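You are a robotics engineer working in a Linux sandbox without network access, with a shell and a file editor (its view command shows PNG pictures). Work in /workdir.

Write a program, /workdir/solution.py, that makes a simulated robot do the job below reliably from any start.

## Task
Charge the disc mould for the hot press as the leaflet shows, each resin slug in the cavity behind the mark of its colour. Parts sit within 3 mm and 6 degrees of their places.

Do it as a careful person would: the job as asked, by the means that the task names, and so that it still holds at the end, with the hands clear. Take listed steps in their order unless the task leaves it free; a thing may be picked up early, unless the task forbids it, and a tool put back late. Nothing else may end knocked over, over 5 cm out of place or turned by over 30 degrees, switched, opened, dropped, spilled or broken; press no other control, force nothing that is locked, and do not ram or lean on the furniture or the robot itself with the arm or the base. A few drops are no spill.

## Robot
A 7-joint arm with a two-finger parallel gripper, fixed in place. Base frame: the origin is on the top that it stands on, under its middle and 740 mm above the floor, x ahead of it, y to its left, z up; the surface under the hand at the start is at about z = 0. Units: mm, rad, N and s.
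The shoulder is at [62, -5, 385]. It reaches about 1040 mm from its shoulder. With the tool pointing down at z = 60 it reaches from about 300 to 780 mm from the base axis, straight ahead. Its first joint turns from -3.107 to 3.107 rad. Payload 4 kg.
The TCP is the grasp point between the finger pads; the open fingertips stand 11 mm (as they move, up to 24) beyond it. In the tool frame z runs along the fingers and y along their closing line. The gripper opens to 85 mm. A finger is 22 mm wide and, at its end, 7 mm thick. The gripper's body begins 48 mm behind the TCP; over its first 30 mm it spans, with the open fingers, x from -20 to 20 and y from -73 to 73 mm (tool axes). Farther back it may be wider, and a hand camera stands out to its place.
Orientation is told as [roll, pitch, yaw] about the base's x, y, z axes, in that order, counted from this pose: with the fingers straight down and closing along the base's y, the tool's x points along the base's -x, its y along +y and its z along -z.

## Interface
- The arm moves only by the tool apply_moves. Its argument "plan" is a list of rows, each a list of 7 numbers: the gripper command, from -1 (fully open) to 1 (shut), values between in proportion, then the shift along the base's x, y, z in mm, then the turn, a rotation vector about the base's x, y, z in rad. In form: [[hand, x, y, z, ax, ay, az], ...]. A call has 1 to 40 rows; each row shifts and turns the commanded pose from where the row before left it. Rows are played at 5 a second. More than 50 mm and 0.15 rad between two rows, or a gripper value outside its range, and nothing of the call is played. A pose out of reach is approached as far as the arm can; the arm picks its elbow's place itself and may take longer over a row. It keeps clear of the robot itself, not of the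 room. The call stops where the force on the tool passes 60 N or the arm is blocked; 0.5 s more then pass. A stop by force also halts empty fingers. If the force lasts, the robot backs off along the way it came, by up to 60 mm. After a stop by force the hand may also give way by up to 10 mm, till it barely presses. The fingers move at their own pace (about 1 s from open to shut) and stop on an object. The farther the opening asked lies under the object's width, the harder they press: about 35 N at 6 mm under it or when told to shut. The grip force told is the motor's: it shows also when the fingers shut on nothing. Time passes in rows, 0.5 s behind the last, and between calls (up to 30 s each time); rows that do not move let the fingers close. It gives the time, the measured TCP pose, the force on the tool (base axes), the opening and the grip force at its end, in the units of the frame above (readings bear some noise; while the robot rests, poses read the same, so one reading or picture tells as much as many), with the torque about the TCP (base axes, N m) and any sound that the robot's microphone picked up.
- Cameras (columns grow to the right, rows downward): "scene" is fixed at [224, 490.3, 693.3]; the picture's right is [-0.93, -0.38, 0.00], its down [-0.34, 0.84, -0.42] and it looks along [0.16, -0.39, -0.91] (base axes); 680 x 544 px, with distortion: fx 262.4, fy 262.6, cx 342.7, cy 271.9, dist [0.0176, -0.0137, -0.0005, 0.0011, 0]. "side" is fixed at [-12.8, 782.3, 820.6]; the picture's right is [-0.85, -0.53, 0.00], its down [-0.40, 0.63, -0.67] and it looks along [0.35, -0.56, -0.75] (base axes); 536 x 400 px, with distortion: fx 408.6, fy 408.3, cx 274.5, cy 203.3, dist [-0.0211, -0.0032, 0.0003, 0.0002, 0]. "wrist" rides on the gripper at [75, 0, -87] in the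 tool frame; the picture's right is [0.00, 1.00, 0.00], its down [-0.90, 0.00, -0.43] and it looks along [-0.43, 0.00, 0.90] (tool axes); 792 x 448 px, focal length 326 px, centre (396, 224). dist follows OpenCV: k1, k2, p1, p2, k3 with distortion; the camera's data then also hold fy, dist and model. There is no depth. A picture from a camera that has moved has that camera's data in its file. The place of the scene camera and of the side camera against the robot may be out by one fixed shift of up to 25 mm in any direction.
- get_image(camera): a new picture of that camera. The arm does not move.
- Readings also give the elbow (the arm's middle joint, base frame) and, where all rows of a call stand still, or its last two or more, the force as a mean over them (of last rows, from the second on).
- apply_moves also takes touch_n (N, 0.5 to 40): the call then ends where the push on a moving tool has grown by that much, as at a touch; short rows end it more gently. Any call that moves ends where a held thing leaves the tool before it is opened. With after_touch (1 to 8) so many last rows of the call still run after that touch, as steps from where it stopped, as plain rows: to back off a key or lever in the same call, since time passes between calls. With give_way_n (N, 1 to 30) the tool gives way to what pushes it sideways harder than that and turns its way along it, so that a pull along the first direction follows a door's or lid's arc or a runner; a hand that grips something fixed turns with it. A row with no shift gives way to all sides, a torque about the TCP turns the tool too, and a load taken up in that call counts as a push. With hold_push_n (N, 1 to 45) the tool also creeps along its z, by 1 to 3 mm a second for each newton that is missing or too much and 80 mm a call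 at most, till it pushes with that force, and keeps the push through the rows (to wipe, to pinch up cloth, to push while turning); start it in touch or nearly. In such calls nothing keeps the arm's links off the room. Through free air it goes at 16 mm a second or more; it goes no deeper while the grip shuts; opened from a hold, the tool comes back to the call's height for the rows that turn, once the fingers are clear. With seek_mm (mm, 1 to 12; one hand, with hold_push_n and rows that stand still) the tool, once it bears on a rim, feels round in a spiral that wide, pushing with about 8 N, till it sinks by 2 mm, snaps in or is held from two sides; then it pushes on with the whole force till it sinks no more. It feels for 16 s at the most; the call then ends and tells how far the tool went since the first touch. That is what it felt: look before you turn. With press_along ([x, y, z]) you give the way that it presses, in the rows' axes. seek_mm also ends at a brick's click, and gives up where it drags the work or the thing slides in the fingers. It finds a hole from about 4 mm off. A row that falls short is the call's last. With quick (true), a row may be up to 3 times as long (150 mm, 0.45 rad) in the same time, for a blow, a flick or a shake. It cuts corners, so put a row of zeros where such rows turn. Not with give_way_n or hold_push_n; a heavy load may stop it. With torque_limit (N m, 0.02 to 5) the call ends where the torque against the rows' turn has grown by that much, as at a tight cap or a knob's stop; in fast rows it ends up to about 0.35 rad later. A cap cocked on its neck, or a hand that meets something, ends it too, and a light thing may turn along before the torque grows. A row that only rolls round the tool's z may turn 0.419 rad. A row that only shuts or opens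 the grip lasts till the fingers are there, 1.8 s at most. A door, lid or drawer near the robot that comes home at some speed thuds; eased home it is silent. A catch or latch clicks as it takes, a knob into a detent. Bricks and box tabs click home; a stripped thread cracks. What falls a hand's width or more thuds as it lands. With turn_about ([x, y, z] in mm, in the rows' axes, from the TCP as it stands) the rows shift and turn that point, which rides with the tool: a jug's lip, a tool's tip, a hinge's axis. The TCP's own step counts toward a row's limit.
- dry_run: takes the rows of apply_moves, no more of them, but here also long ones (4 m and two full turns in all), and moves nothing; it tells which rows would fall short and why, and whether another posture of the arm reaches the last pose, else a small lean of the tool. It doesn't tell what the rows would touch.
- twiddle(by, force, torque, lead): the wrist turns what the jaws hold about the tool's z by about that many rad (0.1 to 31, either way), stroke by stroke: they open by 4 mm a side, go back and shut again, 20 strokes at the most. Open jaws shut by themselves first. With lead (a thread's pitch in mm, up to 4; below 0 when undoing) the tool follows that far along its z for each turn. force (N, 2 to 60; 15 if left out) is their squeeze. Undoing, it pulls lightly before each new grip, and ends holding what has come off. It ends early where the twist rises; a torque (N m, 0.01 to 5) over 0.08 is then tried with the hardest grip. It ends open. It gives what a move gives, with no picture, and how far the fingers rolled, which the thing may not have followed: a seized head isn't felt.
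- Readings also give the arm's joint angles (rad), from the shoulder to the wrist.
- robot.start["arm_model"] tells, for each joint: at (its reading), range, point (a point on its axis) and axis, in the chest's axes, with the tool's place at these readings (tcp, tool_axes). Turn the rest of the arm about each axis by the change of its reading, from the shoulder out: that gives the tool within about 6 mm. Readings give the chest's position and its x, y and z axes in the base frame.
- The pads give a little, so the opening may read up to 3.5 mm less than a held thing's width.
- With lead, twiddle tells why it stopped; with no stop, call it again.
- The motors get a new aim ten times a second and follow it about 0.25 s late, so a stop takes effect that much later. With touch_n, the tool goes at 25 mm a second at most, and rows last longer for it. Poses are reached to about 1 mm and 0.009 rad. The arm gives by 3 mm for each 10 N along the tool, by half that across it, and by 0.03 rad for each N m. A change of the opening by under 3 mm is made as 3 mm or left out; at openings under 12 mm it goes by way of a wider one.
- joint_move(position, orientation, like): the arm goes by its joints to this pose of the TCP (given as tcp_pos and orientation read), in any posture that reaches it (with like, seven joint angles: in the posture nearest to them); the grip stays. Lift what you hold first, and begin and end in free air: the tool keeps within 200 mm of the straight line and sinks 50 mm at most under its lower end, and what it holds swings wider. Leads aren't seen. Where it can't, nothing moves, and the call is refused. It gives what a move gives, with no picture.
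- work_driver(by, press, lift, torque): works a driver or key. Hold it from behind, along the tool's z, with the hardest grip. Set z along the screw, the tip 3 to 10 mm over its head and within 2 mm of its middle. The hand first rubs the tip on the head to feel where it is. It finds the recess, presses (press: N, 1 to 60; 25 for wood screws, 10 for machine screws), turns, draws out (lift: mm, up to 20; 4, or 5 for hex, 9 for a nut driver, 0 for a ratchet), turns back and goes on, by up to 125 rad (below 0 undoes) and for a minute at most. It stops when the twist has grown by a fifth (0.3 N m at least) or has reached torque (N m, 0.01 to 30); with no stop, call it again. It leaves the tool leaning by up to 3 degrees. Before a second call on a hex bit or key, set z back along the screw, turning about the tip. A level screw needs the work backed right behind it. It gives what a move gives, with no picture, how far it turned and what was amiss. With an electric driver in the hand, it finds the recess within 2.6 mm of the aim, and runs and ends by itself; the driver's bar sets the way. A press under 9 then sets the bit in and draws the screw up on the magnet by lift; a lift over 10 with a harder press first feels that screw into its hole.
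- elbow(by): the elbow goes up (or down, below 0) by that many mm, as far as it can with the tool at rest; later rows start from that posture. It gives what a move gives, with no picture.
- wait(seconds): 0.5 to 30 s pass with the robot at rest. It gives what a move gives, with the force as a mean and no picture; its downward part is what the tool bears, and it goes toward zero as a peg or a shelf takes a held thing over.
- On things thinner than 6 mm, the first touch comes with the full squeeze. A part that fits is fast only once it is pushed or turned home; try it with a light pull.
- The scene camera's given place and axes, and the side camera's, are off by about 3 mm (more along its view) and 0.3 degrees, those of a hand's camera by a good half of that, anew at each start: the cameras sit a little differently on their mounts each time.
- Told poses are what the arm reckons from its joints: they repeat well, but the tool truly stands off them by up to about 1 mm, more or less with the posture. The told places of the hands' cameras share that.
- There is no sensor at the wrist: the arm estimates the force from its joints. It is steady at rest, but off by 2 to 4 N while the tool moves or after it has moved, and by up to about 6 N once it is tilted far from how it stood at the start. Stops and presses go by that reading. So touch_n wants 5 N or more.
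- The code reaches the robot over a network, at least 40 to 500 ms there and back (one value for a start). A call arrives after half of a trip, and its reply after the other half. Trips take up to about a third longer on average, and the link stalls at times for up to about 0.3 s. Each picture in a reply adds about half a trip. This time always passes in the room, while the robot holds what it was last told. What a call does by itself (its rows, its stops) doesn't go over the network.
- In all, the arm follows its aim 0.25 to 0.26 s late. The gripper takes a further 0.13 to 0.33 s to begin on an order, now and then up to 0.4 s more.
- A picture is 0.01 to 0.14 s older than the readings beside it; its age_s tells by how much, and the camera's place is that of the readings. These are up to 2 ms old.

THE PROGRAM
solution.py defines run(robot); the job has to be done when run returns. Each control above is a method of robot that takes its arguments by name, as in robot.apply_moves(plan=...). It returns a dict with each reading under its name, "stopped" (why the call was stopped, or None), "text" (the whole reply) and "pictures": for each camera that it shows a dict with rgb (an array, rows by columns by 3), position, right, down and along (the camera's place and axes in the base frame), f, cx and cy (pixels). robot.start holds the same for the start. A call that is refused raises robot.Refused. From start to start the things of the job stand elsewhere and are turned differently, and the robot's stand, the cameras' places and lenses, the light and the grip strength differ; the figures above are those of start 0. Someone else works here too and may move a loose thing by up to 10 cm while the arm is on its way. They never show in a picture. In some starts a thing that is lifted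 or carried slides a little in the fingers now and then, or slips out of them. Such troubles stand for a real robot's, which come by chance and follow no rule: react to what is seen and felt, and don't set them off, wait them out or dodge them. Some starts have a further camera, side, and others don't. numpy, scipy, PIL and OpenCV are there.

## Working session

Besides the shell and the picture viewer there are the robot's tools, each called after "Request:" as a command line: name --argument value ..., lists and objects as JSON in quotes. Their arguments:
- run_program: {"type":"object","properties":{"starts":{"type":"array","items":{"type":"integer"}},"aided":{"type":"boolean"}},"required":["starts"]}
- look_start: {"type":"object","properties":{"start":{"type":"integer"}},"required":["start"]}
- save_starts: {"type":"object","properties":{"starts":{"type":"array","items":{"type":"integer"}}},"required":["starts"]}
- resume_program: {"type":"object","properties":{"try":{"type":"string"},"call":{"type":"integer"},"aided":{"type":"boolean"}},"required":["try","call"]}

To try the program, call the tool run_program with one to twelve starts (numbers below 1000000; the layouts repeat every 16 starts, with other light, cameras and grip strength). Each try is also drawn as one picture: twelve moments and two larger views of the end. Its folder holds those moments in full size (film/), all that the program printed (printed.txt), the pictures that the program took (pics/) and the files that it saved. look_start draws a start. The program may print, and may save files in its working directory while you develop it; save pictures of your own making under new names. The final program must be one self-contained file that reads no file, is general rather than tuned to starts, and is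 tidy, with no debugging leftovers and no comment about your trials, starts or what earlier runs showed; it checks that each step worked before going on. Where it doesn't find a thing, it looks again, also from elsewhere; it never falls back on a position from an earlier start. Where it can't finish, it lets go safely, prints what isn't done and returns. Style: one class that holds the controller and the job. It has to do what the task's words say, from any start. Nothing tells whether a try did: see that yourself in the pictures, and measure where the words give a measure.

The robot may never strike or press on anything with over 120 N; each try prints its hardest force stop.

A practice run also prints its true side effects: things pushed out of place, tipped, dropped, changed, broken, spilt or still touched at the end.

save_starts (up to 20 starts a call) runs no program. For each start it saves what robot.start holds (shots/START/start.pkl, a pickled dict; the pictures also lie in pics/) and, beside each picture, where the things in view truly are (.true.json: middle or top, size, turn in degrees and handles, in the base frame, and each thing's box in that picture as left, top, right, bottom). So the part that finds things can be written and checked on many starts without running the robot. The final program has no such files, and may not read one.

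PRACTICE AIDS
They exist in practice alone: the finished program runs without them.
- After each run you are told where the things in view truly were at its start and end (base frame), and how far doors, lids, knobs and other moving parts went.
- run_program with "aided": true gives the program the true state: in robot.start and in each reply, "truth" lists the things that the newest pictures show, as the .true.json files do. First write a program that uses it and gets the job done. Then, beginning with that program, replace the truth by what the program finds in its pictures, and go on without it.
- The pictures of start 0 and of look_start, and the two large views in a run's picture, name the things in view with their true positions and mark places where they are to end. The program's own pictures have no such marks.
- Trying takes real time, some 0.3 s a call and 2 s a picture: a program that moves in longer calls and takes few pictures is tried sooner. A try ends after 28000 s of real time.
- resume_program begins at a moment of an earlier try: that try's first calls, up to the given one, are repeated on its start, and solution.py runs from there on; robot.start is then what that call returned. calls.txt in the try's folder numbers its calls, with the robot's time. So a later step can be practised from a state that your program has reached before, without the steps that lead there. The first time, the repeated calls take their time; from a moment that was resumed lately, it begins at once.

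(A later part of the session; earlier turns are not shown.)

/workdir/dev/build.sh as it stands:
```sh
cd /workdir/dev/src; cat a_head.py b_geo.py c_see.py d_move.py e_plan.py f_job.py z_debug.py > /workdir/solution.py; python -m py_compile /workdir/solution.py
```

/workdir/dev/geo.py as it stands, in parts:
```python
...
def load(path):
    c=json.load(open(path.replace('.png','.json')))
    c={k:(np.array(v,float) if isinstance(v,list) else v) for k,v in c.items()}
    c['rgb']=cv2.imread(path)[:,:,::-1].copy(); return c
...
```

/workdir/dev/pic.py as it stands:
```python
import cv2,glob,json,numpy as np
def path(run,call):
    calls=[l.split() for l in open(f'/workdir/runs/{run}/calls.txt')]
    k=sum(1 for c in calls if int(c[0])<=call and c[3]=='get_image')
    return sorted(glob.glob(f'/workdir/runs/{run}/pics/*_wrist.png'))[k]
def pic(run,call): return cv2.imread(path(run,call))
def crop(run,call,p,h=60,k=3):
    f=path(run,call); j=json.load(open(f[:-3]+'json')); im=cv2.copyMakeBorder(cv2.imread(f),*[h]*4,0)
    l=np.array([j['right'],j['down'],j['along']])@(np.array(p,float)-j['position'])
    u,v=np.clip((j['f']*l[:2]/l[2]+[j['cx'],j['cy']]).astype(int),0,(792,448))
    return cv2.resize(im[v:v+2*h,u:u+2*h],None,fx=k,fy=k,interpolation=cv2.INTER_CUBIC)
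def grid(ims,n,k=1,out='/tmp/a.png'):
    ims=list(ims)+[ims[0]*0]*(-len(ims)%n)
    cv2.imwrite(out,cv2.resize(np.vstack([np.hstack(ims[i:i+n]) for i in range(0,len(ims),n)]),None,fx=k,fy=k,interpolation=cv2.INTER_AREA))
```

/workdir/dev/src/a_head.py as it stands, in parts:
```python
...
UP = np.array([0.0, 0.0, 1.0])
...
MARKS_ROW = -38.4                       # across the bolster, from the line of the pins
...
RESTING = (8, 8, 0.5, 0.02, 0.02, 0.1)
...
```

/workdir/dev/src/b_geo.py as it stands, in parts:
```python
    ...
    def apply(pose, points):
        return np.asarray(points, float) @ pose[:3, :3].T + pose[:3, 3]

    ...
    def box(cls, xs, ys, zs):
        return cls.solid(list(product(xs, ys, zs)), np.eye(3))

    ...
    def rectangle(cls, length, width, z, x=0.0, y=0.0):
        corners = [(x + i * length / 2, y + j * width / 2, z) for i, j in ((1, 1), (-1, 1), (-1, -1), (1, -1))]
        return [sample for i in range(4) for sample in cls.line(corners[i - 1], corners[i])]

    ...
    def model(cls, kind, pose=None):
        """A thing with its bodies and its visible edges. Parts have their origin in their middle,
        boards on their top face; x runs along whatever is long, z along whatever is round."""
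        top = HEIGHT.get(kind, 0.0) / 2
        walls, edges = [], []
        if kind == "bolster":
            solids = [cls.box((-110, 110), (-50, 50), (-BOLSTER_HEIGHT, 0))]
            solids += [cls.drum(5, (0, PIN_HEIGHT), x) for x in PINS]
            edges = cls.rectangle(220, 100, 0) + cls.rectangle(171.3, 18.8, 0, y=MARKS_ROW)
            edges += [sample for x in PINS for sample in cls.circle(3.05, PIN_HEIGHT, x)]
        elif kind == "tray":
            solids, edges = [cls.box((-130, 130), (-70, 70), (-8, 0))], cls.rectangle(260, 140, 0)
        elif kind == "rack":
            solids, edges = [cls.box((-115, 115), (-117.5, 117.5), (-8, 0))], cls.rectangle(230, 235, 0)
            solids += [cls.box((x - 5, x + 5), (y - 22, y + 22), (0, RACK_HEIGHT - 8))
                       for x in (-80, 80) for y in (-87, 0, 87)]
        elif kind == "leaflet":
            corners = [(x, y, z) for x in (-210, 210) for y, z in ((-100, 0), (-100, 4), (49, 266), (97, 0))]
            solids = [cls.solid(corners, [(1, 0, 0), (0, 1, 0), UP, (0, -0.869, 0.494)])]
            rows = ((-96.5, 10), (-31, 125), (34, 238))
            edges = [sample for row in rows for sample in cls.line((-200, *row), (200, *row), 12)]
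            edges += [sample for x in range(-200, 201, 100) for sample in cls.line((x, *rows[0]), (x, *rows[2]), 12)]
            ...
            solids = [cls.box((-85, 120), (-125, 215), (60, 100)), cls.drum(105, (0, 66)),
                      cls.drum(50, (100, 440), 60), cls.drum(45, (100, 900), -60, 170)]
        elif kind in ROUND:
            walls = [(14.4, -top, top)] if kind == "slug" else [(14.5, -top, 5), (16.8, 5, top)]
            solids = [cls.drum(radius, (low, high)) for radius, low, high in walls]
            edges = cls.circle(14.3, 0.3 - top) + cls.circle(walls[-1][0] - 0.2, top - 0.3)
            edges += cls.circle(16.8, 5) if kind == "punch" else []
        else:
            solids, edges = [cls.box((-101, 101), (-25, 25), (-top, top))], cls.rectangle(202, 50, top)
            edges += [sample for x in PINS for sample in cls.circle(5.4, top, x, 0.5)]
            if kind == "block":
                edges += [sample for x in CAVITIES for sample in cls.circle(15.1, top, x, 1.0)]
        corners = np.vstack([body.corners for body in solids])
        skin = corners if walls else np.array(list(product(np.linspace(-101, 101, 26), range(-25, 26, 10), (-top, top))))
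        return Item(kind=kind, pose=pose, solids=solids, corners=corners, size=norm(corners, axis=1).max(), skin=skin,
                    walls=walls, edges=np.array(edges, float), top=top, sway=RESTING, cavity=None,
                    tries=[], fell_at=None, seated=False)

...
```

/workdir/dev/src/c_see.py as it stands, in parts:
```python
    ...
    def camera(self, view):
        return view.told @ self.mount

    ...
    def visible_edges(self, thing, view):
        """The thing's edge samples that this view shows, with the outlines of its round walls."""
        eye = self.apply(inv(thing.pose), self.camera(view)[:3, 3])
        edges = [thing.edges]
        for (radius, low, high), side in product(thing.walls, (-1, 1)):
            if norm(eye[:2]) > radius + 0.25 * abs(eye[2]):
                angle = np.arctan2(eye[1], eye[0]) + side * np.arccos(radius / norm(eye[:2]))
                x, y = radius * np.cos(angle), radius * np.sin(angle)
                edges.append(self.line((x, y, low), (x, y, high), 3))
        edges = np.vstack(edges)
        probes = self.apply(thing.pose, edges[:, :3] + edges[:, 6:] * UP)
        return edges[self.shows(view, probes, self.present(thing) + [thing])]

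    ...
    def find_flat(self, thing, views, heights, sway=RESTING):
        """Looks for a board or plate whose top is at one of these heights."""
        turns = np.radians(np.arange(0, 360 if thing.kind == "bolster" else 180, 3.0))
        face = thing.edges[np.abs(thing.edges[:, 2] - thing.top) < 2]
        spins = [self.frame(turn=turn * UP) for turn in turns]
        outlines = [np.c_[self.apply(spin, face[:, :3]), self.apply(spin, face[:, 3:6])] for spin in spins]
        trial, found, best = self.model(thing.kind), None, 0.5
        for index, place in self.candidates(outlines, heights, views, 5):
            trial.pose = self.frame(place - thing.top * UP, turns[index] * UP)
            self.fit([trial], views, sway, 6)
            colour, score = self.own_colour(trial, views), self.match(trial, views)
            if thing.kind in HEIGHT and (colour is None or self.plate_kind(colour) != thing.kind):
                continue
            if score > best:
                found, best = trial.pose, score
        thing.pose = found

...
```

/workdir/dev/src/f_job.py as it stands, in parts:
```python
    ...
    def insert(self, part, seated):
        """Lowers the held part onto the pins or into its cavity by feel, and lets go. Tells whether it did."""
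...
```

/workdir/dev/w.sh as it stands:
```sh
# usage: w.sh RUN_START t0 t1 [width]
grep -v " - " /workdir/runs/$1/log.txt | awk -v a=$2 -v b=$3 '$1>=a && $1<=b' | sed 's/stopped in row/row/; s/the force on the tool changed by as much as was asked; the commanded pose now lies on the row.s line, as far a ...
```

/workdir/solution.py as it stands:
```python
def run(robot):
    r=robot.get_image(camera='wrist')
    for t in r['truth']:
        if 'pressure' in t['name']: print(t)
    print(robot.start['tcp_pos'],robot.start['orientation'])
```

```bash
cd /workdir; sh dev/build.sh; grep -n "in hand" runs/012_start35/log.txt | cut -c1-150 | head -50; ls -la runs/012_start3*/log.txt
```

```text
36: 104.7 #49 in hand liner@[261.0 268.3 114.3] y89.6 t0.3 [-0.65 0.10 0.99 0.007 -0.008 0.003] 0.77
39: 107.7 #52 in hand liner@[328.9 248.0 102.5] y89.1 t0.2 [-0.11 0.018 -0.15 0.004 -0.001 -0.002] 0.84
49: 161.4 #84 in hand block@[261.3 265.0 127.2] y90.6 t0.3 [0.20 0.65 0.26 -0.001 -0.000 0.001] 0.82
52: 165.2 #87 in hand block@[328.9 248.4 113.6] y89.2 t0.4 [0.043 0.071 0.062 -0.002 0.000 -0.000] 0.91
66: 215.6 #119 in hand slug0@[330.6 310.6 113.3] y25.1 t3.2 [-0.87 0.71 0.74 0.000 0.049 0.000] 0.79
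69: 218.5 #122 in hand slug0@[329.9 309.6 64.7] y25.0 t4.1 [1.10 0.16 -0.82 0.001 -0.070 0.000] 0.79
72: 221.2 #125 in hand slug0@[329.5 309.5 64.5] y25.1 t0.8 [-0.20 -0.19 -0.34 -0.000 -0.013 -0.000] 0.73
87: 267.1 #157 in hand slug1@[328.9 269.0 112.3] y-25.9 t2.6 [-1.09 -0.081 1.55 0.001 0.053 -0.000] 0.84
90: 270.1 #160 in hand slug1@[329.5 270.1 64.3] y-25.8 t0.6 [0.23 -0.45 -0.044 0.000 0.005 -0.000] 0.71
104: 311.6 #192 in hand slug2@[328.9 228.9 113.8] y-19.7 t3.1 [-0.97 0.28 1.00 0.000 0.051 -0.000] 0.76
107: 314.5 #195 in hand slug2@[329.6 230.2 63.9] y-19.6 t0.5 [0.50 -0.24 -0.65 0.001 0.012 -0.000] 0.81
122: 358.7 #227 in hand slug3@[330.5 190.0 114.2] y30.1 t2.7 [-1.21 0.81 0.58 0.002 0.048 -0.000] 0.83
125: 362.0 #230 in hand slug3@[330.5 190.1 64.7] y30.1 t1.0 [0.52 0.047 -0.47 0.001 0.016 -0.000] 0.77
128: 364.6 #233 in hand slug3@[330.3 190.1 63.6] y30.1 t0.1 [0.025 -0.093 -0.27 0.000 0.001 -0.000] 0.81
142: 406.1 #265 in hand punch0@[329.8 309.6 137.3] y22.4 t2.1 [-0.38 0.54 -0.23 -0.003 0.034 0.000] 0.68
145: 409.4 #268 in hand punch0@[330.5 310.1 72.2] y22.9 t0.6 [0.63 0.051 -1.11 0.001 0.008 -0.000] 0.68
148: 412.1 #271 in hand punch0@[330.0 309.5 71.1] y22.9 t0.5 [0.45 0.080 0.32 0.000 0.005 -0.000] 0.67
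163: 454.8 #303 in hand punch1@[329.7 270.4 136.9] y19.8 t1.0 [-0.23 0.24 -0.66 -0.001 -0.021 -0.000] 0.64
166: 458.3 #306 in hand punch1@[329.9 270.0 70.8] y19.7 t3.9 [0.22 0.077 0.17 0.001 0.067 -0.000] 0.74
169: 460.9 #309 in hand punch1@[330.1 269.4 71.4] y19.7 t0.5 [-0.38 0.27 -0.41 0.003 0.000 -0.000] 0.63
184: 507.7 #341 in hand punch2@[330.7 231.1 138.4] y-105.3 t3.3 [1.04 0.46 -1.91 0.000 0.005 0.000] 0.76
187: 511.0 #344 in hand punch2@[330.2 230.7 71.7] y-105.2 t0.4 [0.11 -0.32 -0.56 0.004 0.005 0.000] 0.77
190: 513.7 #347 in hand punch2@[330.1 229.0 71.3] y-105.2 t0.5 [-0.025 -0.013 -0.19 0.002 0.000 0.000] 0.75
206: 560.5 #379 in hand punch3@[330.5 190.4 136.7] y11.0 t2.5 [-0.87 0.60 0.97 -0.002 0.038 0.000] 0.62
209: 563.8 #382 in hand punch3@[330.6 191.3 72.0] y11.4 t0.6 [0.99 0.052 -1.05 0.001 0.010 -0.000] 0.73
221: 614.0 #414 in hand plate@[260.3 263.2 119.2] y-89.9 t0.6 [-1.13 0.79 0.47 0.000 0.012 -0.000] 0.98
224: 617.0 #417 in hand plate@[329.9 249.6 106.4] y-90.6 t0.7 [0.17 -0.008 0.21 0.003 0.013 -0.004] 0.95
-rw-r--r-- 1 agent agent   7778 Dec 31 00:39 runs/012_start32/log.txt
-rw-r--r-- 1 agent agent   5359 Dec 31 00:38 runs/012_start33/log.txt
-rw-r--r-- 1 agent agent  25440 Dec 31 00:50 runs/012_start34/log.txt
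-rw-r--r-- 1 agent agent  21409 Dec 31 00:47 runs/012_start35/log.txt
-rw-r--r-- 1 agent agent 169954 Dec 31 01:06 runs/012_start36/log.txt
-rw-r--r-- 1 agent agent 313782 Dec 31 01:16 runs/012_start37/log.txt
```

```bash
cd /workdir; cat > /tmp/v.py <<'E'
import sys; sys.path.insert(0,'dev')
from pic import *
r='012_start35'
grid([pic(r,c) for c in (49,52,84,87,119,122,265,268,414,417)],2,0.8)
E
python /tmp/v.py
```

```text
(no output)
```

View /tmp/a.png

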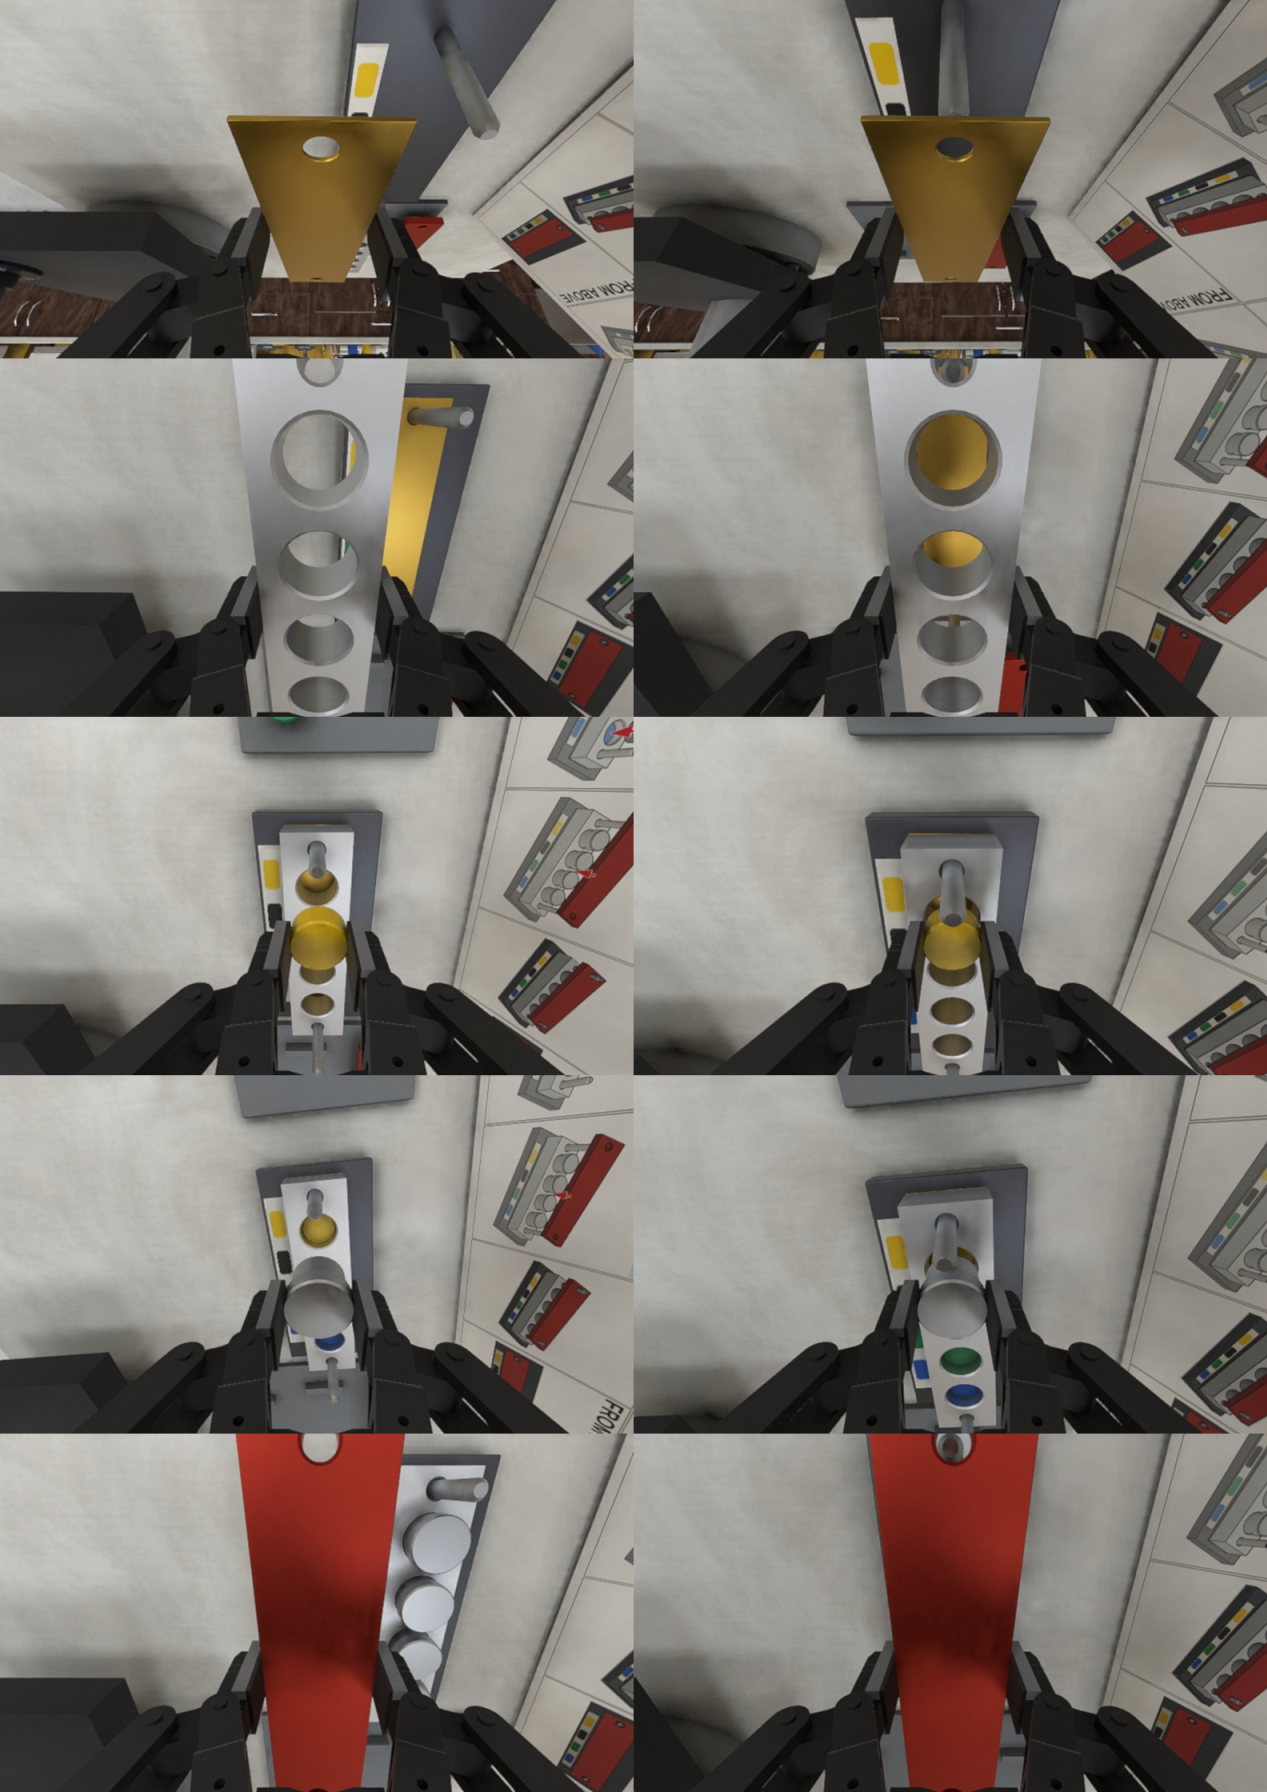

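```bash
cd /workdir; for d in runs/009_* runs/010_* runs/011_* runs/012_*; do echo "== $d $(grep -c gripped $d/log.txt) grips; $(tail -n 3 $d/printed.txt | head -c 200 | tr '\n' ' ')"; grep -E "LOST [a-z]|GONE" $d/log.txt | cut -c1-110 | head -6; done; cat dev/offline.py
```

```text
== runs/009_start32 4 grips; Stopped: insertion failed. Not done: slug, slug, slug, punch, punch, punch, punch, pressure plate clock 289.7 calls 223 cpu 32 
== runs/009_start33 8 grips; Stopped: the punch could not be put in its place. Not done: punch, punch, pressure plate clock 424.1 calls 344 cpu 38 
== runs/009_start46 5 grips; Stopped: insertion failed. Not done: slug, slug, punch, punch, punch, punch, pressure plate clock 309.5 calls 216 cpu 37 
== runs/010_start32 3 grips; Stopped: a brass liner could not be put in its place. Not in place: brass liner, cavity block, slug, slug, slug, slug, punch, punch, punch, punch, pressure plate clock 355.2 calls 261 cpu 80 
  90.2 #46 LOST liner@[219.2 -97.1 76.9] y104.5 t0.5 38.4
 178.8 #120 LOST liner@[218.5 -98.2 39.3] y104.9 t25.4 25.3
 187.9 #128 GONE block@[303.5 -74.3 33.7] y104.4 t0.2 [[15.8] 416] [0.82 0.63 0.67]
 187.9 #128 GONE plate@[387.1 -52.3 25.6] y104.2 t0.1 [[0.41] 75] [1.03 1.03 1.02]
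 235.4 #147 LOST liner@[276.1 -140.1 109.0] y122.6 t6.6 23.7
 293.1 #208 GONE liner@[257.5 -172.2 0.20] y109.7 t13.0 [[18.8] 75] [0.83 0.68 0.31]
== runs/010_start33 14 grips; Stopped: a pressure plate could not be put in its place. Not in place: pressure plate clock 794.5 calls 654 cpu 76 
 231.5 #164 GONE punch1@[330.4 513.8 23.0] y0.0 t0.0 [[29.9] 43] [0.38 0.40 0.42]
 304.2 #229 GONE punch1@[470.6 510.6 45.0] y-180.0 t180.0 [[10.4] 90] [0.84 0.87 0.91]
 514.3 #411 LOST punch3@[94.5 441.3 100.6] y89.3 t82.5 0.000
== runs/010_start34 14 grips; Stopped: a punch could not be put in its place. Not in place: punch, pressure plate clock 779.3 calls 624 cpu 80 
 117.9 #69 LOST liner@[339.6 152.0 100.7] y-104.3 t14.6 29.1
 151.0 #94 LOST liner@[359.5 194.7 19.8] y70.4 t0.6 0.000
 190.3 #121 LOST liner@[331.7 198.8 152.9] y89.0 t0.4 25.2
 675.3 #517 GONE punch3@[369.1 626.8 15.0] y0.0 t0.0 [[-12.0] 77] [0.68 0.68 0.68]
 699.1 #537 LOST punch3@[477.6 442.5 112.9] y-162.2 t10.8 0.000
== runs/010_start41 11 grips; The mould is charged. clock 689.9 calls 455 cpu 64 
 269.4 #165 GONE punch0@[331.7 412.4 23.0] y0.0 t0.0 [[30.4] 50] [0.35 0.37 0.38]
 269.4 #165 searched [slug1@[264.2 517.4 15.9] y93.0 t30.0 slug2@[259.0 278.8 16.0] y0.0 t0.0 slug3@[259.1 412
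 274.4 #168 searched [slug1@[264.3 516.7 14.7] y93.0 t30.2 slug2@[258.9 278.3 16.0] y0.0 t0.0 slug3@[258.9 411
 319.1 #195 searched [slug2@[258.9 281.1 16.0] y0.1 t0.0 slug3@[258.8 413.4 15.9] y0.0 t0.0 punch LOST punch1@
 328.1 #200 searched [slug2@[259.1 281.1 16.0] y0.1 t0.0 slug3@[258.8 413.4 15.9] y0.0 t0.0 punch LOST punch1@
 334.2 #203 searched [slug2@[259.2 281.1 15.9] y-0.6 t0.0 slug3@[258.8 413.4 15.9] y0.0 t0.0 punch LOST punch1
== runs/011_start34  grips; down [  1.   -2.2 -57.8] [ 0.004 -0.005 -0.004] [3.9, -5.8, 4.9] [0.34, -0.02, 0.06] 111.7 None down [  1.   -1.5 -60.4] [ 0.004 -0.007 -0.006] [1.7, -1.1, -7.8] [0.3, -0.04, 0.0] 112.9 stopped in row
== runs/012_start32 1 grips; Stopped: a brass liner could not be put in its place. Not in place: brass liner, cavity block, slug, slug, slug, slug, punch, punch, punch, punch, pressure plate clock 199.9 calls 136 cpu 39 
== runs/012_start33 1 grips; Stopped: a brass liner could not be put in its place. Not in place: brass liner, cavity block, slug, slug, slug, slug, punch, punch, punch, punch, pressure plate clock 156.9 calls 103 cpu 30 
== runs/012_start34 12 grips; Stopped: a pressure plate could not be put in its place. Not in place: pressure plate clock 677.5 calls 522 cpu 67 
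 145.7 #82 LOST block@[295.2 -83.6 106.1] y96.0 t0.7 34.3
 489.9 #365 GONE punch2@[371.0 621.4 11.1] y132.3 t8.4 [[-7.68] 72]
 632.5 #483 LOST plate@[399.2 206.6 119.9] y-90.3 t0.2 41.1
== runs/012_start35 11 grips; The mould is charged. clock 635.7 calls 429 cpu 46 
== runs/012_start36 10 grips; Stopped: a punch could not be put in its place. Not in place: punch, pressure plate clock 1764.8 calls 912 cpu 213 
1488.3 #780 GONE punch3@[290.9 129.5 35.0] y-179.8 t81.8 [[12.5] 63]
== runs/012_start37 10 grips; Stopped: a punch could not be put in its place. Not in place: punch, pressure plate clock 2389.5 calls 1203 cpu 367 
 157.2 #70 GONE slug2@[310.6 341.0 16.0] y-0.0 t0.0 [[1.65] 45]
 157.2 #70 searched [slug0@[309.2 405.8 16.0] y0.0 t0.0 slug1@[317.6 558.3 16.0] y-0.0 t0.0 slug LOST slug3@[3
 171.0 #75 searched [slug0@[309.2 405.8 16.0] y0.0 t0.0 slug1@[317.6 558.3 16.0] y-0.0 t0.0 slug LOST slug3@[3
 177.4 #78 searched [slug0@[309.2 405.8 16.0] y0.0 t0.0 slug1@[317.6 558.3 16.0] y-0.0 t0.0 slug LOST slug3@[3
 234.8 #105 GONE slug3@[305.9 454.1 16.0] y-0.0 t0.0 [[16.4] 103]
 234.8 #105 GONE punch0@[381.1 403.7 23.0] y0.0 t0.0 [[22.6] 140]
import sys,pickle,time,numpy as np,cv2
src=''.join(open('/workdir/dev/src/'+f).read() for f in ('a_head.py','b_geo.py','c_see.py'))
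exec(src)
M=MouldCharger
def told(p):
    T=np.eye(4); T[:3]=np.array([p[k] for k in ('right','down','along','position')],float).T; return T
CIT=M.frame((75,0,-87.4))@M.frame(turn=(0,-np.arcsin(.4305),0))@M.frame(turn=(0,0,np.pi/2))
def setup(n):
    d=pickle.load(open(f'/workdir/data/{n}.pkl','rb'))
    m=M.__new__(M); m.mount=np.eye(4); m.note=lambda *a:None
    m.bolster,m.tray,m.rack,m.leaflet=[M.model(k) for k in ('bolster','tray','rack','leaflet')]
    m.parts=[M.model(k) for k in ['liner','block']+['slug']*4+['punch']*4+['plate']]
    for i in range(8): m.parts[2+i].cavity=i%4
    m.things=[M.model('stand',np.eye(4)),m.bolster,m.tray,m.rack,m.leaflet]+m.parts
    views=[]
    for v in d['views']:
        m.tool=told(v['pic'])@inv(CIT)
        if not views: m.find_pads(m.make_view(v['pic'],v['width']))
        views.append(m.make_view(v['pic'],v['width'])); views[-1].rgb=v['pic']['rgb']; views[-1].tag=v['tag']
    return m,views,d
def draw(m,view,things=None,k=2):
    im=cv2.resize((np.clip(view.image*200,0,255)).astype(np.uint8)[:,:,::-1],None,fx=k,fy=k,interpolation=cv2.INTER_CUBIC)
    im[cv2.resize(view.clear,None,fx=k,fy=k)==0,0]=160
    for t in things or m.present():
        if len(t.edges)==0: continue
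        e=m.visible_edges(t,view)
        for p in m.trace(t.pose,e,view)[1]: cv2.circle(im,(int(round((p[0]+.5)*k-.5)),int(round((p[1]+.5)*k-.5))),1,(255,0,255),-1)
    return im
def desc(t):
    if t.pose is None: return t.kind+' LOST'
    R=t.pose[:3,:3]
    return '%s %s yaw %.1f tilt %.1f'%(t.kind,np.round(t.pose[:3,3],1),np.degrees(np.arctan2(R[1,0],R[0,0])),np.degrees(np.arccos(np.clip(R[2,2],-1,1))))
def flats(m,V):
    done=[]
    for t,h in ((m.parts[1],46),(m.parts[-1],30),(m.parts[0],22),(m.bolster,19),(m.tray,8)):
        m.find_flat(t,V,[h],LEVEL)
        if t.pose is not None: done.append(t); m.fit(done,V,LEVEL,5,calibrate=True)
    m.find_flat(m.rack,V,[8],LEVEL)
    m.find_leaflet(V)
    m.marks=m.read_marks(V)

KEY=dict(bolster='bolster',tray='charge',rack='plate board',leaflet='leaflet',liner='liner',block='block',slug='slug',punch='punch',plate='pressure')
def err(m,t,truth,V):
    if t.pose is None: return t.kind+' LOST!!!!!'
    c=[x for x in truth if KEY[t.kind] in x['name']]; x=min(c,key=lambda x:norm(np.array(x['centre'][:2])-t.pose[:2,3]))
    e=t.pose[:3,3]-x['centre']; tilt=np.degrees(np.arccos(np.clip(t.pose[2,2],-1,1)))
    if t.kind not in HEIGHT: e[2]=0
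    return '%s%s %.1f%s q%.2f'%(x['name'][:3] if t.kind=='slug' else t.kind[:3],t.cavity if t.kind=='slug' else '',norm(e),' t%d/%d'%(tilt,x['tilt']) if tilt>4 or x['tilt'] else '',m.match(t,V))
if __name__=='__main__':
    for n in sys.argv[1:]:
        m,views,d=setup(int(n)); V=views[:8]; t0=time.time()
        flats(m,V); t1=time.time()
        pickle.dump(([t.pose for t in m.things],m.mount,m.marks),open(f'/tmp/flat{n}.pkl','wb'))
        m.find_round(V,[16,24,32,40]); t2=time.time()
        print(n,'%.0f+%.0fs'%(t1-t0,t2-t1),'|'.join(err(m,t,d['truth'],V) for t in m.things[1:]),flush=True)grep: runs/011_start34/log.txt: No such file or directory
grep: runs/011_start34/log.txt: No such file or directory
```

```bash
cd /workdir; grep -E "gripped|align|plan" runs/012_start35/log.txt | cut -c1-170 | sed -n '1,8p;36,50p'; echo; sh dev/w.sh 012_start33 40 160 170 | head -40
```

```text
  80.2 #35 plan liner True 11.6 T[-38.6 0.000 14.7] tilt -32 [0.88 263.7 35.9 -0.36 0.43 0.69] [1.03 527.6 34.7 -0.29 0.48 0.54]
  97.5 #45 gripped 50.0 31.8 [0.090 0.15 0.086 -0.003 0.003 -0.001] [1.50 1.20 1.90]
 104.7 #49 align [68.1 -20.4 -12.4 0.005 -0.003 -0.005] [2.40 1.70 -0.50]
 107.7 #52 align [-0.039 -0.029 -0.85 -0.001 -0.003 0.004] [0.90 3.20 -0.40]
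 134.6 #70 plan block True 3.04 T[0.000 0.000 14.1] tilt -0 [-0.003 258.1 47.8 -0.002 0.009 1.57] [0.75 370.1 48.1 0.000 -0.000 0.83]
 151.9 #80 gripped 50.0 32.8 [0.072 -0.035 -0.89 0.006 0.001 -0.001] [-0.10 3.20 2.30]
 161.4 #84 align [67.7 -16.6 -13.5 0.004 -0.002 -0.026] [3.20 3.60 -2.70]
 165.2 #87 align [0.21 0.069 0.13 -0.001 0.006 -0.001] [1.20 2.80 -2.90]
 460.9 #309 align [-0.41 0.23 -0.42 0.001 -0.008 -0.000] [-0.70 0.50 -0.90]
 483.4 #327 plan punch True 1.11 T[0.000 0.000 25.3] tilt -0 [1.09 693.3 47.3 -0.073 -0.072 -0.80] [0.71 354.5 77.3 0.000 -0.000 0.67]
 498.1 #337 gripped 33.7 32.7 [0.17 0.17 -0.20 -0.002 0.001 0.001] [-0.10 3.80 1.20]
 507.7 #341 align [-0.48 -2.26 -67.5 0.058 0.002 -0.000] [-1.10 3.70 -1.10]
 511.0 #344 align [-0.46 -0.79 -0.63 -0.006 0.001 0.000] [1.40 2.10 0.40]
 513.7 #347 align [-0.57 0.46 -0.32 -0.001 -0.008 -0.000] [1.00 2.70 -0.60]
 536.5 #365 plan punch True 0.83 T[0.000 0.000 25.3] tilt -0 [1.32 693.8 40.3 -0.000 -0.000 -0.10] [0.61 330.3 77.3 0.000 0.000 0.80]
 549.7 #375 gripped 33.7 32.4 [0.32 -0.012 0.16 -0.000 0.000 -0.001] [0.10 4.00 0.70]
 560.5 #379 align [0.13 0.81 -65.8 -0.042 0.009 0.000] [1.40 3.20 0.000]
 563.8 #382 align [-0.20 -0.19 -1.00 -0.010 0.004 0.000] [1.40 3.40 0.50]
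 587.2 #400 plan plate True 1.55 T[0.000 0.000 10.1] tilt -0 [-0.004 340.3 35.2 -0.002 -0.005 -1.57] [0.75 368.3 82.1 0.000 -0.000 0.83]
 604.0 #410 gripped 50.0 32.2 [-0.49 0.15 -0.38 -0.001 0.002 0.001] [0.30 2.90 4.30]
 614.0 #414 align [69.4 -13.3 -13.5 -0.011 -0.002 -0.015] [0.10 2.30 -1.90]
 617.0 #417 align [-0.20 0.25 -0.73 -0.012 -0.006 -0.002] [0.20 2.70 -3.60]

  40.2 #28 searched [slug0@[258.3 447.9 16.0] y-0.0 t0.0 slug1@[266.1 610.0 16.0] y0.0 t0.0 slug2@[258.3 381.9 16.0] y0.0 t0.0 slug3@[258.2 514.0 16.0] y0.0 t0.0 punch0@[
  74.5 #34 located liner@[183.9 -68.1 21.2] y82.1 t0.2
  74.5 #35 plan liner True 14.1 T[-86.1 0.000 14.2] tilt -40 [0.92 268.7 35.7 -0.34 0.60 0.52] [1.15 533.4 34.2 -0.29 0.64 0.42]
  83.0 #39 approach liner@[184.6 -67.6 20.6] y82.1 t0.2 0.94
  85.4 #42 approach liner@[184.5 -67.2 20.9] y82.1 t0.4 0.92
  90.0 #45 gripped 50.0 41.2 [1.00 -0.27 0.014 -0.002 -0.002 0.002] [0.80 -0.10 2.30]
  96.7 #49 poor in hand 0.35
  96.7 #49 in hand liner@[208.5 188.9 80.5] y90.0 t14.4 [26.6 -0.18 21.4 0.002 0.25 -0.003] 0.32
  96.7 #49 mould [0.42 -0.95 -0.000 0.000 0.000 0.001] [[160.7] 172] bolster@[280.1 200.1 19.0] y-89.9 t0.0
  96.7 #49 align [71.5 19.7 0.024 -0.25 -0.010 0.002] [-1.10 0.000 -0.50]
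 101.0 #52 poor in hand 0.17
 101.0 #52 in hand liner@[280.9 193.3 115.4] y90.0 t1.7 [-14.5 -0.035 -3.37 -0.006 0.022 0.010] 0.91
 101.0 #52 align [-0.51 6.13 -16.0 -0.024 0.017 0.003] [-1.00 -1.40 0.80]
 103.2 #55 in hand liner@[281.1 197.9 104.4] y90.4 t0.9 [-2.56 -0.006 -0.004 -0.002 -0.012 0.004] 1.00
 103.2 #55 align [-0.20 1.16 -1.29 0.015 0.000 -0.003] [0.20 -2.10 1.30]
 105.1 #58 in hand liner@[280.1 197.7 104.6] y90.0 t0.8 [-2.90 0.001 -0.086 -0.000 -0.012 -0.000] 0.99
 105.1 #58 align [0.094 1.36 -1.48 0.015 -0.002 0.004] [0.20 -2.00 1.50]
 107.1 #61 poor in hand 0.58
 107.1 #61 in hand liner@[281.2 183.7 111.5] y90.2 t2.9 [-17.2 0.061 7.05 -0.004 -0.051 0.006] 0.22
 107.1 #61 PUT BACK liner@[281.2 183.7 111.5] y90.2 t2.9
 118.3 #63 stopped row 28: TOUCH [196.4 17.2 35.6] [0.60 -1.80 2.10]
 118.3 #63 set down liner@[180.3 -91.7 8.81] y82.2 t11.5 [0.002 -0.77 0.11 -0.004 0.003 0.005]
 131.2 #72 located liner@[179.6 -90.2 8.77] y81.6 t11.5
 131.2 #72 no plan liner@[179.6 -90.2 8.77] y81.6 t11.5
 135.9 #78 located liner@[178.8 -88.9 8.78] y80.7 t11.3
 135.9 #78 no plan liner@[178.8 -88.9 8.78] y80.7 t11.3
 140.6 #84 located liner@[176.9 -88.6 8.78] y78.2 t11.7
 140.6 #84 no plan liner@[176.9 -88.6 8.78] y78.2 t11.7
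 145.6 #90 located liner@[176.4 -88.7 8.72] y78.2 t10.7
 145.6 #90 no plan liner@[176.4 -88.7 8.72] y78.2 t10.7
 150.2 #96 located liner@[175.5 -88.3 8.83] y77.3 t10.9
 150.2 #96 no plan liner@[175.5 -88.3 8.83] y77.3 t10.9
 155.0 #102 located liner@[174.6 -88.4 8.80] y76.4 t10.9
 155.0 #102 no plan liner@[174.6 -88.4 8.80] y76.4 t10.9
```

```bash
cd /workdir; cp -r dev/src dev/src_v12; python - <<'E'
import re
def sub(f,a,b):
    p='/workdir/dev/src/'+f; s=open(p).read(); assert s.count(a)==1,(f,a,s.count(a)); open(p,'w').write(s.replace(a,b))
# silhouettes of boxes
sub('b_geo.py','''            edges = cls.rectangle(220, 100, 0) + cls.rectangle(171.3, 18.8, 0, y=MARKS_ROW)
''','''            rim, edges = cls.rectangle(220, 100, 0), cls.rectangle(171.3, 18.8, 0, y=MARKS_ROW)
''')
sub('b_geo.py','walls, edges = [], []','walls, rim, edges = [], [], []')
sub('b_geo.py','solids, edges = [cls.box((-130, 130), (-70, 70), (-8, 0))]','solids, rim = [cls.box((-130, 130), (-70, 70), (-8, 0))]')
sub('b_geo.py','solids, edges = [cls.box((-115, 115), (-117.5, 117.5), (-8, 0))]','solids, rim = [cls.box((-115, 115), (-117.5, 117.5), (-8, 0))]')
sub('b_geo.py','solids, edges = [cls.box((-101, 101), (-25, 25), (-top, top))]','solids, rim = [cls.box((-101, 101), (-25, 25), (-top, top))]')
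sub('b_geo.py','''walls=walls, edges=np.array(edges, float), top=top, sway=RESTING, cavity=None,
                    tries=[], fell_at=None, seated=False)''','''walls=walls, rim=np.reshape(rim, (-1, 7)), edges=np.reshape(edges, (-1, 7)), top=top,
                    sway=RESTING, cavity=None, tries=[], fell_at=None, seated=False)''')
sub('c_see.py','''        """The thing's edge samples that this view shows, with the outlines of its round walls."""
        eye = self.apply(inv(thing.pose), self.camera(view)[:3, 3])
        edges = [thing.edges]
''','''        """The thing's edge samples that this view shows, with the outlines of its walls.
        Of a flat side that shows as a narrow strip, only the lower edge can be trusted."""
        eye = self.apply(inv(thing.pose), self.camera(view)[:3, 3])
        rim, drop = thing.rim, (thing.solids[0].high - thing.solids[0].low)[-1]
        sight = eye - rim[:, :3]
        strip = drop * (sight * np.cross(rim[:, 3:6], UP)).sum(1) / norm(sight, axis=1)
        edges = [thing.edges, rim[(strip < 0) | (strip > 4)], rim[strip > 0] - drop * np.eye(7)[2]]
''')
sub('c_see.py','''        face = thing.edges[np.abs(thing.edges[:, 2] - thing.top) < 2]
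''','''        face = np.vstack([thing.rim, thing.edges[np.abs(thing.edges[:, 2] - thing.top) < 2]])
''')
E
sed -i 's/if len(t.edges)==0: continue/if t.kind=="stand": continue/' dev/offline.py
(python dev/offline.py 16 17 18 19 20 21 22 23 > /tmp/o1.txt &  python dev/offline.py 24 25 26 27 28 29 30 31 > /tmp/o2.txt; wait); cat /tmp/o1.txt /tmp/o2.txt
```

```text
16 18+5s bol 0.3 q0.84|tra 0.2 q0.92|rac 0.9 q0.91|lea 3.4 q0.54|lin 0.2 q0.92|blo 0.8 q0.93|yel0 0.2 q0.92|bla1 0.2 q0.86|gre2 0.2 q0.79|blu3 0.1 q0.88|pun 0.1 q0.72|pun 0.2 q0.76|pun 0.3 q0.77|pun 0.3 t83/83 q0.56|pla 0.5 q0.91
17 19+5s bol 1.2 q0.85|tra 1.6 q0.93|rac 1.0 q0.93|lea 1.7 q0.59|lin 1.1 q0.91|blo 0.9 q0.94|yel0 1.5 q0.92|bla1 1.8 q0.86|gre2 1.3 q0.82|blu3 1.8 q0.89|pun 1.4 q0.77|pun 1.5 q0.76|pun 2.1 q0.66|pun 1.7 t83/83 q0.56|pla 1.0 q0.93
18 18+5s bol 0.3 q0.90|tra 0.7 q0.94|rac 0.9 q0.94|lea 3.2 q0.62|lin 0.9 q0.94|blo 0.8 q0.95|yel0 0.5 q0.95|bla1 0.3 q0.89|gre2 0.7 q0.85|blu3 0.7 q0.90|pun 0.8 q0.79|pun 0.6 q0.78|pun 1.5 q0.70|pun 1.2 t18/20 q0.63|pla 0.8 q0.93
19 19+4s bol 1.4 q0.85|tra 1.0 q0.95|rac 1.6 q0.94|lea 0.9 q0.70|lin 2.0 q0.94|blo 1.7 q0.95|yel0 1.1 q0.93|bla1 1.0 q0.87|gre2 1.2 q0.85|blu3 1.1 q0.89|pun 1.1 q0.81|pun 1.3 q0.76|pun 0.6 q0.58|pun 1.7 q0.72|pla 2.1 q0.94
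20 16+5s bol 1.1 q0.82|tra 1.5 q0.94|rac 0.5 q0.91|lea 3.0 q0.52|lin 0.6 q0.93|blo 0.7 q0.94|yel0 1.3 q0.92|bla1 1.3 q0.84|gre2 1.3 q0.79|blu3 1.4 q0.89|pun 1.2 q0.77|pun 1.1 q0.79|pun 1.2 q0.67|pun 1.8 t18/21 q0.64|pla 0.8 q0.93
21 17+4s bol 0.9 q0.86|tra 1.5 q0.93|rac 0.9 q0.93|lea 3.5 q0.59|lin 1.5 q0.93|blo 1.0 q0.94|yel0 1.3 q0.93|bla1 1.4 q0.86|gre2 1.4 q0.81|blu3 1.4 q0.90|pun 1.3 q0.77|pun 1.3 q0.75|pun 1.2 q0.72|pun 1.6 t83/83 q0.47|pla 1.2 q0.92
22 18+5s bol 0.5 q0.86|tra 0.8 q0.96|rac 0.9 q0.92|lea 3.6 q0.58|lin 0.3 q0.92|blo 0.6 q0.94|yel0 0.5 q0.93|bla1 0.5 q0.81|gre2 0.5 q0.83|blu3 0.5 q0.88|pun 0.6 q0.77|pun 0.6 q0.77|pun 0.6 q0.69|pun 0.6 q0.60|pla 0.2 q0.92
23 18+5s bol 0.3 q0.85|tra 0.2 q0.96|rac 0.7 q0.93|lea 4.5 q0.61|lin 0.6 q0.93|blo 0.7 q0.95|yel0 0.4 q0.93|bla1 0.5 q0.84|gre2 0.3 q0.84|blu3 0.4 q0.89|pun 0.1 q0.80|pun 0.3 q0.77|pun 1.5 q0.56|pun 1.3 q0.64|pla 0.6 q0.94
24 18+5s bol 1.0 q0.81|tra 1.0 q0.87|rac 1.7 q0.89|lea 4.2 q0.60|lin 2.2 q0.89|blo 1.2 q0.92|yel0 1.3 q0.92|bla1 1.1 q0.88|gre2 1.1 q0.79|blu3 1.3 q0.86|pun 1.2 q0.79|pun 1.0 q0.79|pun 1.6 t9/0 q0.52|pun 1.2 q0.56|pla 1.7 q0.91
25 19+5s bol 0.9 q0.89|tra 0.8 q0.94|rac 0.9 q0.96|lea 3.2 q0.63|lin 0.8 q0.96|blo 0.9 q0.96|yel0 1.1 q0.92|bla1 1.8 t25/30 q0.78|gre2 1.1 q0.85|blu3 0.7 q0.92|pun 0.6 q0.80|pun 0.8 q0.76|pun 0.8 q0.81|pun 1.8 q0.74|pla 0.9 q0.95
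26 18+5s bol 0.6 q0.84|tra 0.7 q0.91|rac 0.4 q0.93|lea 4.4 q0.60|lin 0.3 q0.93|blo 0.2 q0.94|yel0 0.7 q0.92|bla1 1.4 t25/26 q0.79|gre2 0.6 q0.81|blu3 0.8 q0.89|pun 0.6 q0.78|pun 0.9 q0.75|pun 0.8 q0.69|pun 1.6 t179/0 q0.52|pla 0.4 q0.93
27 18+5s bol 1.0 q0.87|tra 0.8 q0.92|rac 0.9 q0.93|lea 1.4 q0.67|lin 0.9 q0.93|blo 1.0 q0.95|yel0 0.9 q0.91|bla1 0.6 q0.84|gre2 1.0 q0.81|blu3 0.8 q0.89|pun 1.0 q0.73|pun 0.9 q0.69|pun 0.9 q0.61|pun 0.5 q0.67|pla 0.9 q0.92
28 16+5s bol 2.4 q0.90|tra 2.4 q0.95|rac 2.3 q0.94|lea 3.1 q0.65|lin 2.4 q0.93|blo 2.2 q0.94|yel0 2.6 q0.91|bla1 1.7 q0.83|gre2 1.7 q0.83|blu3 1.6 q0.89|pun 2.3 q0.81|pun 1.8 q0.72|pun 2.8 q0.66|pun 2.5 q0.67|pla 2.5 q0.94
29 17+4s bol 0.7 q0.88|tra 0.4 q0.94|rac 1.2 q0.94|lea 1.3 q0.67|lin 0.6 q0.94|blo 1.0 q0.94|yel0 0.4 q0.93|bla1 0.2 q0.88|gre2 0.4 q0.83|blu3 0.3 q0.90|pun 0.5 q0.79|pun 0.4 q0.77|pun 1.5 t17/19 q0.58|pun 1.0 q0.64|pla 1.0 q0.93
30 18+5s bol 1.2 q0.88|tra 1.4 q0.94|rac 1.5 q0.93|lea 2.0 q0.70|lin 1.5 q0.94|blo 1.4 q0.95|yel0 1.0 q0.94|bla1 1.1 q0.87|gre2 1.1 q0.86|blu3 1.2 q0.91|pun 0.8 q0.78|pun 0.8 q0.77|pun 1.0 q0.77|pun 1.6 q0.60|pla 1.8 q0.94
31 18+5s bol 1.7 q0.93|tra 1.8 q0.97|rac 2.2 q0.94|lea 4.1 q0.67|lin 2.1 q0.94|blo 2.1 q0.95|yel0 1.7 q0.95|bla1 1.9 q0.89|gre2 1.7 q0.88|blu3 1.9 q0.91|pun 2.0 q0.80|pun 1.9 q0.80|pun 2.1 q0.77|pun 2.5 q0.65|pla 1.9 q0.95
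```

```bash
cd /workdir; grep -n -E "punch" runs/012_start37/log.txt | grep -E "located|plan|approach|in hand|set down|gripped" | cut -c1-140 | tail -32; python - <<'E'
import pickle
d=pickle.load(open('/workdir/data/21.pkl','rb'))
print([v['tag'] for v in d['views']])
E
```

```text
586: 673.9 #382 approach punch3@[425.3 575.6 15.9] y46.2 t81.7 0.56
588: 687.5 #389 in hand punch3@[344.1 389.2 110.6] y33.9 t89.2 [-0.44 0.43 0.25 0.000 -0.000 0.003] 0.84
590: 695.1 #391 set down punch3@[345.1 390.5 24.8] y-0.8 t89.9 [0.67 0.57 0.022 0.002 -0.000 -0.002]
663: 706.9 #400 located punch LOST
752: 771.8 #431 located punch LOST
856: 836.8 #462 located punch3@[311.3 -161.4 23.9] y-90.0 t15.2
917: 849.7 #468 located punch LOST
1014: 917.8 #499 located punch LOST
1122: 980.8 #530 located punch LOST
1225:1044.4 #561 located punch LOST
1299:1109.4 #592 located punch3@[311.5 -161.9 23.4] y-89.9 t14.9
1354:1122.8 #598 located punch LOST
1686:1269.8 #667 located punch LOST
1894:1398.2 #729 located punch LOST
1970:1460.9 #761 located punch3@[369.4 199.5 35.0] y179.6 t81.9
2031:1472.8 #767 located punch LOST
2113:1534.2 #798 located punch LOST
2233:1600.6 #829 located punch LOST
2317:1664.9 #860 located punch3@[311.4 -160.4 24.2] y-90.0 t15.0
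2379:1677.9 #866 located punch LOST
2484:1744.6 #897 located punch LOST
2601:1809.5 #928 located punch LOST
2705:1871.9 #959 located punch LOST
2774:1938.4 #991 located punch3@[311.3 -160.6 24.1] y-90.0 t14.9
2831:1951.5 #997 located punch LOST
2940:2018.7 #1028 located punch LOST
3016:2081.5 #1059 located punch3@[311.3 -160.6 23.6] y-89.9 t15.1
3070:2094.7 #1065 located punch LOST
3145:2162.9 #1097 located punch3@[311.3 -161.0 23.8] y-89.7 t15.2
3206:2175.5 #1103 located punch LOST
3381:2252.4 #1140 located punch LOST
3467:2317.6 #1171 located punch LOST
['survey', 'survey', 'survey', 'survey', 'survey', 'survey', 'survey', 'survey', ('close', 'mould punch', [426.0, 576.0, 16.0]), ('close', 'mould punch', [426.0, 576.0, 16.0]), ('close', 'mould punch', [553.0, 447.0, 15.0]), ('close', 'mould punch', [553.0, 447.0, 15.0]), ('close', 'black resin slug', [318.0, 559.0, 16.0]), ('close', 'black resin slug', [318.0, 559.0, 16.0])]
```

```bash
cd /workdir; cat > /tmp/v.py <<'E'
import sys; sys.path.insert(0,'dev')
from pic import *
r='012_start37'
g=[crop(r,c,p,60,3) for c,p in ((373,(425,576,16)),(376,(425,576,16)),(382,(425,576,16)),(389,(344,389,110)),(397,(345,390,24)),(400,(345,390,24)))]
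g+=[crop('012_start35',c,p,60,3) for c,p in ((265,(329.8,309.6,137)),(341,(330.7,231,138)))]
grid(g,4)
E
python /tmp/v.py; sed -n 360,402p runs/012_start37/calls.txt | cut -c1-60 | awk '{printf "%s %s %s; ", $1,$2,$4}'; sh dev/w.sh 012_start37 640 708 170
```

```text
360 639.7 apply_moves; 361 641.2 apply_moves; 362 643.9 apply_moves; 363 647.2 apply_moves; 364 648.6 wait; 365 649.0 get_image; 366 650.9 apply_moves; 367 652.3 wait; 368 652.7 get_image; 369 657.7 apply_moves; 370 659.1 wait; 371 659.5 get_image; 372 662.0 apply_moves; 373 663.4 wait; 374 663.8 get_image; 375 665.6 dry_run; 376 667.9 apply_moves; 377 669.0 apply_moves; 378 670.4 wait; 379 670.8 get_image; 380 672.5 apply_moves; 381 673.9 wait; 382 674.3 get_image; 383 675.8 apply_moves; 384 678.9 apply_moves; 385 681.0 apply_moves; 386 683.1 apply_moves; 387 686.1 apply_moves; 388 687.5 wait; 389 687.9 get_image; 390 689.2 apply_moves; 391 695.1 apply_moves; 392 696.8 apply_moves; 393 698.3 apply_moves; 394 700.2 apply_moves; 395 701.7 apply_moves; 396 703.1 wait; 397 703.5 get_image; 398 705.5 apply_moves; 399 706.9 wait; 400 707.2 get_image; 401 715.9 apply_moves; 402 717.0 apply_moves;  652.3 #368 mould [0.015 -0.54 0.000 -0.000 0.000 0.001] [[298.5] 388] block@[330.1 149.9 34.0] y-89.9 t0.0
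 652.3 #368 seated? punch2@[330.2 129.7 52.2] y-89.9 t0.1 [0.057 -0.20 0.22 0.001 0.002 -0.000] 0.67 [0.85 0.86 0.90]
 663.4 #374 located punch3@[425.3 575.7 16.2] y46.0 t82.4
 663.4 #375 plan punch False 1.07 T[15.3 0.000 10.0] tilt 90 [1.02 649.5 32.7 -0.028 -0.13 -0.21] [0.94 492.5 40.1 -0.000 0.000 -0.15]
 670.4 #379 approach punch3@[425.3 575.6 16.1] y46.2 t82.1 0.53
 673.9 #382 approach punch3@[425.3 575.6 15.9] y46.2 t81.7 0.56
 681.0 #385 gripped 33.2 30.7 [0.63 0.16 0.20 0.000 0.003 -0.004] [0.80 0.90 2.00]
 687.5 #389 in hand punch3@[344.1 389.2 110.6] y33.9 t89.2 [-0.44 0.43 0.25 0.000 -0.000 0.003] 0.84
 695.1 #391 stopped row 23: TOUCH [353.0 398.5 40.4] [-1.30 1.80 0.000]
 695.1 #391 set down punch3@[345.1 390.5 24.8] y-0.8 t89.9 [0.67 0.57 0.022 0.002 -0.000 -0.002]
 706.9 #400 searched [punch LOST]
 706.9 #400 located punch LOST
 706.9 #400 not near punch LOST
```

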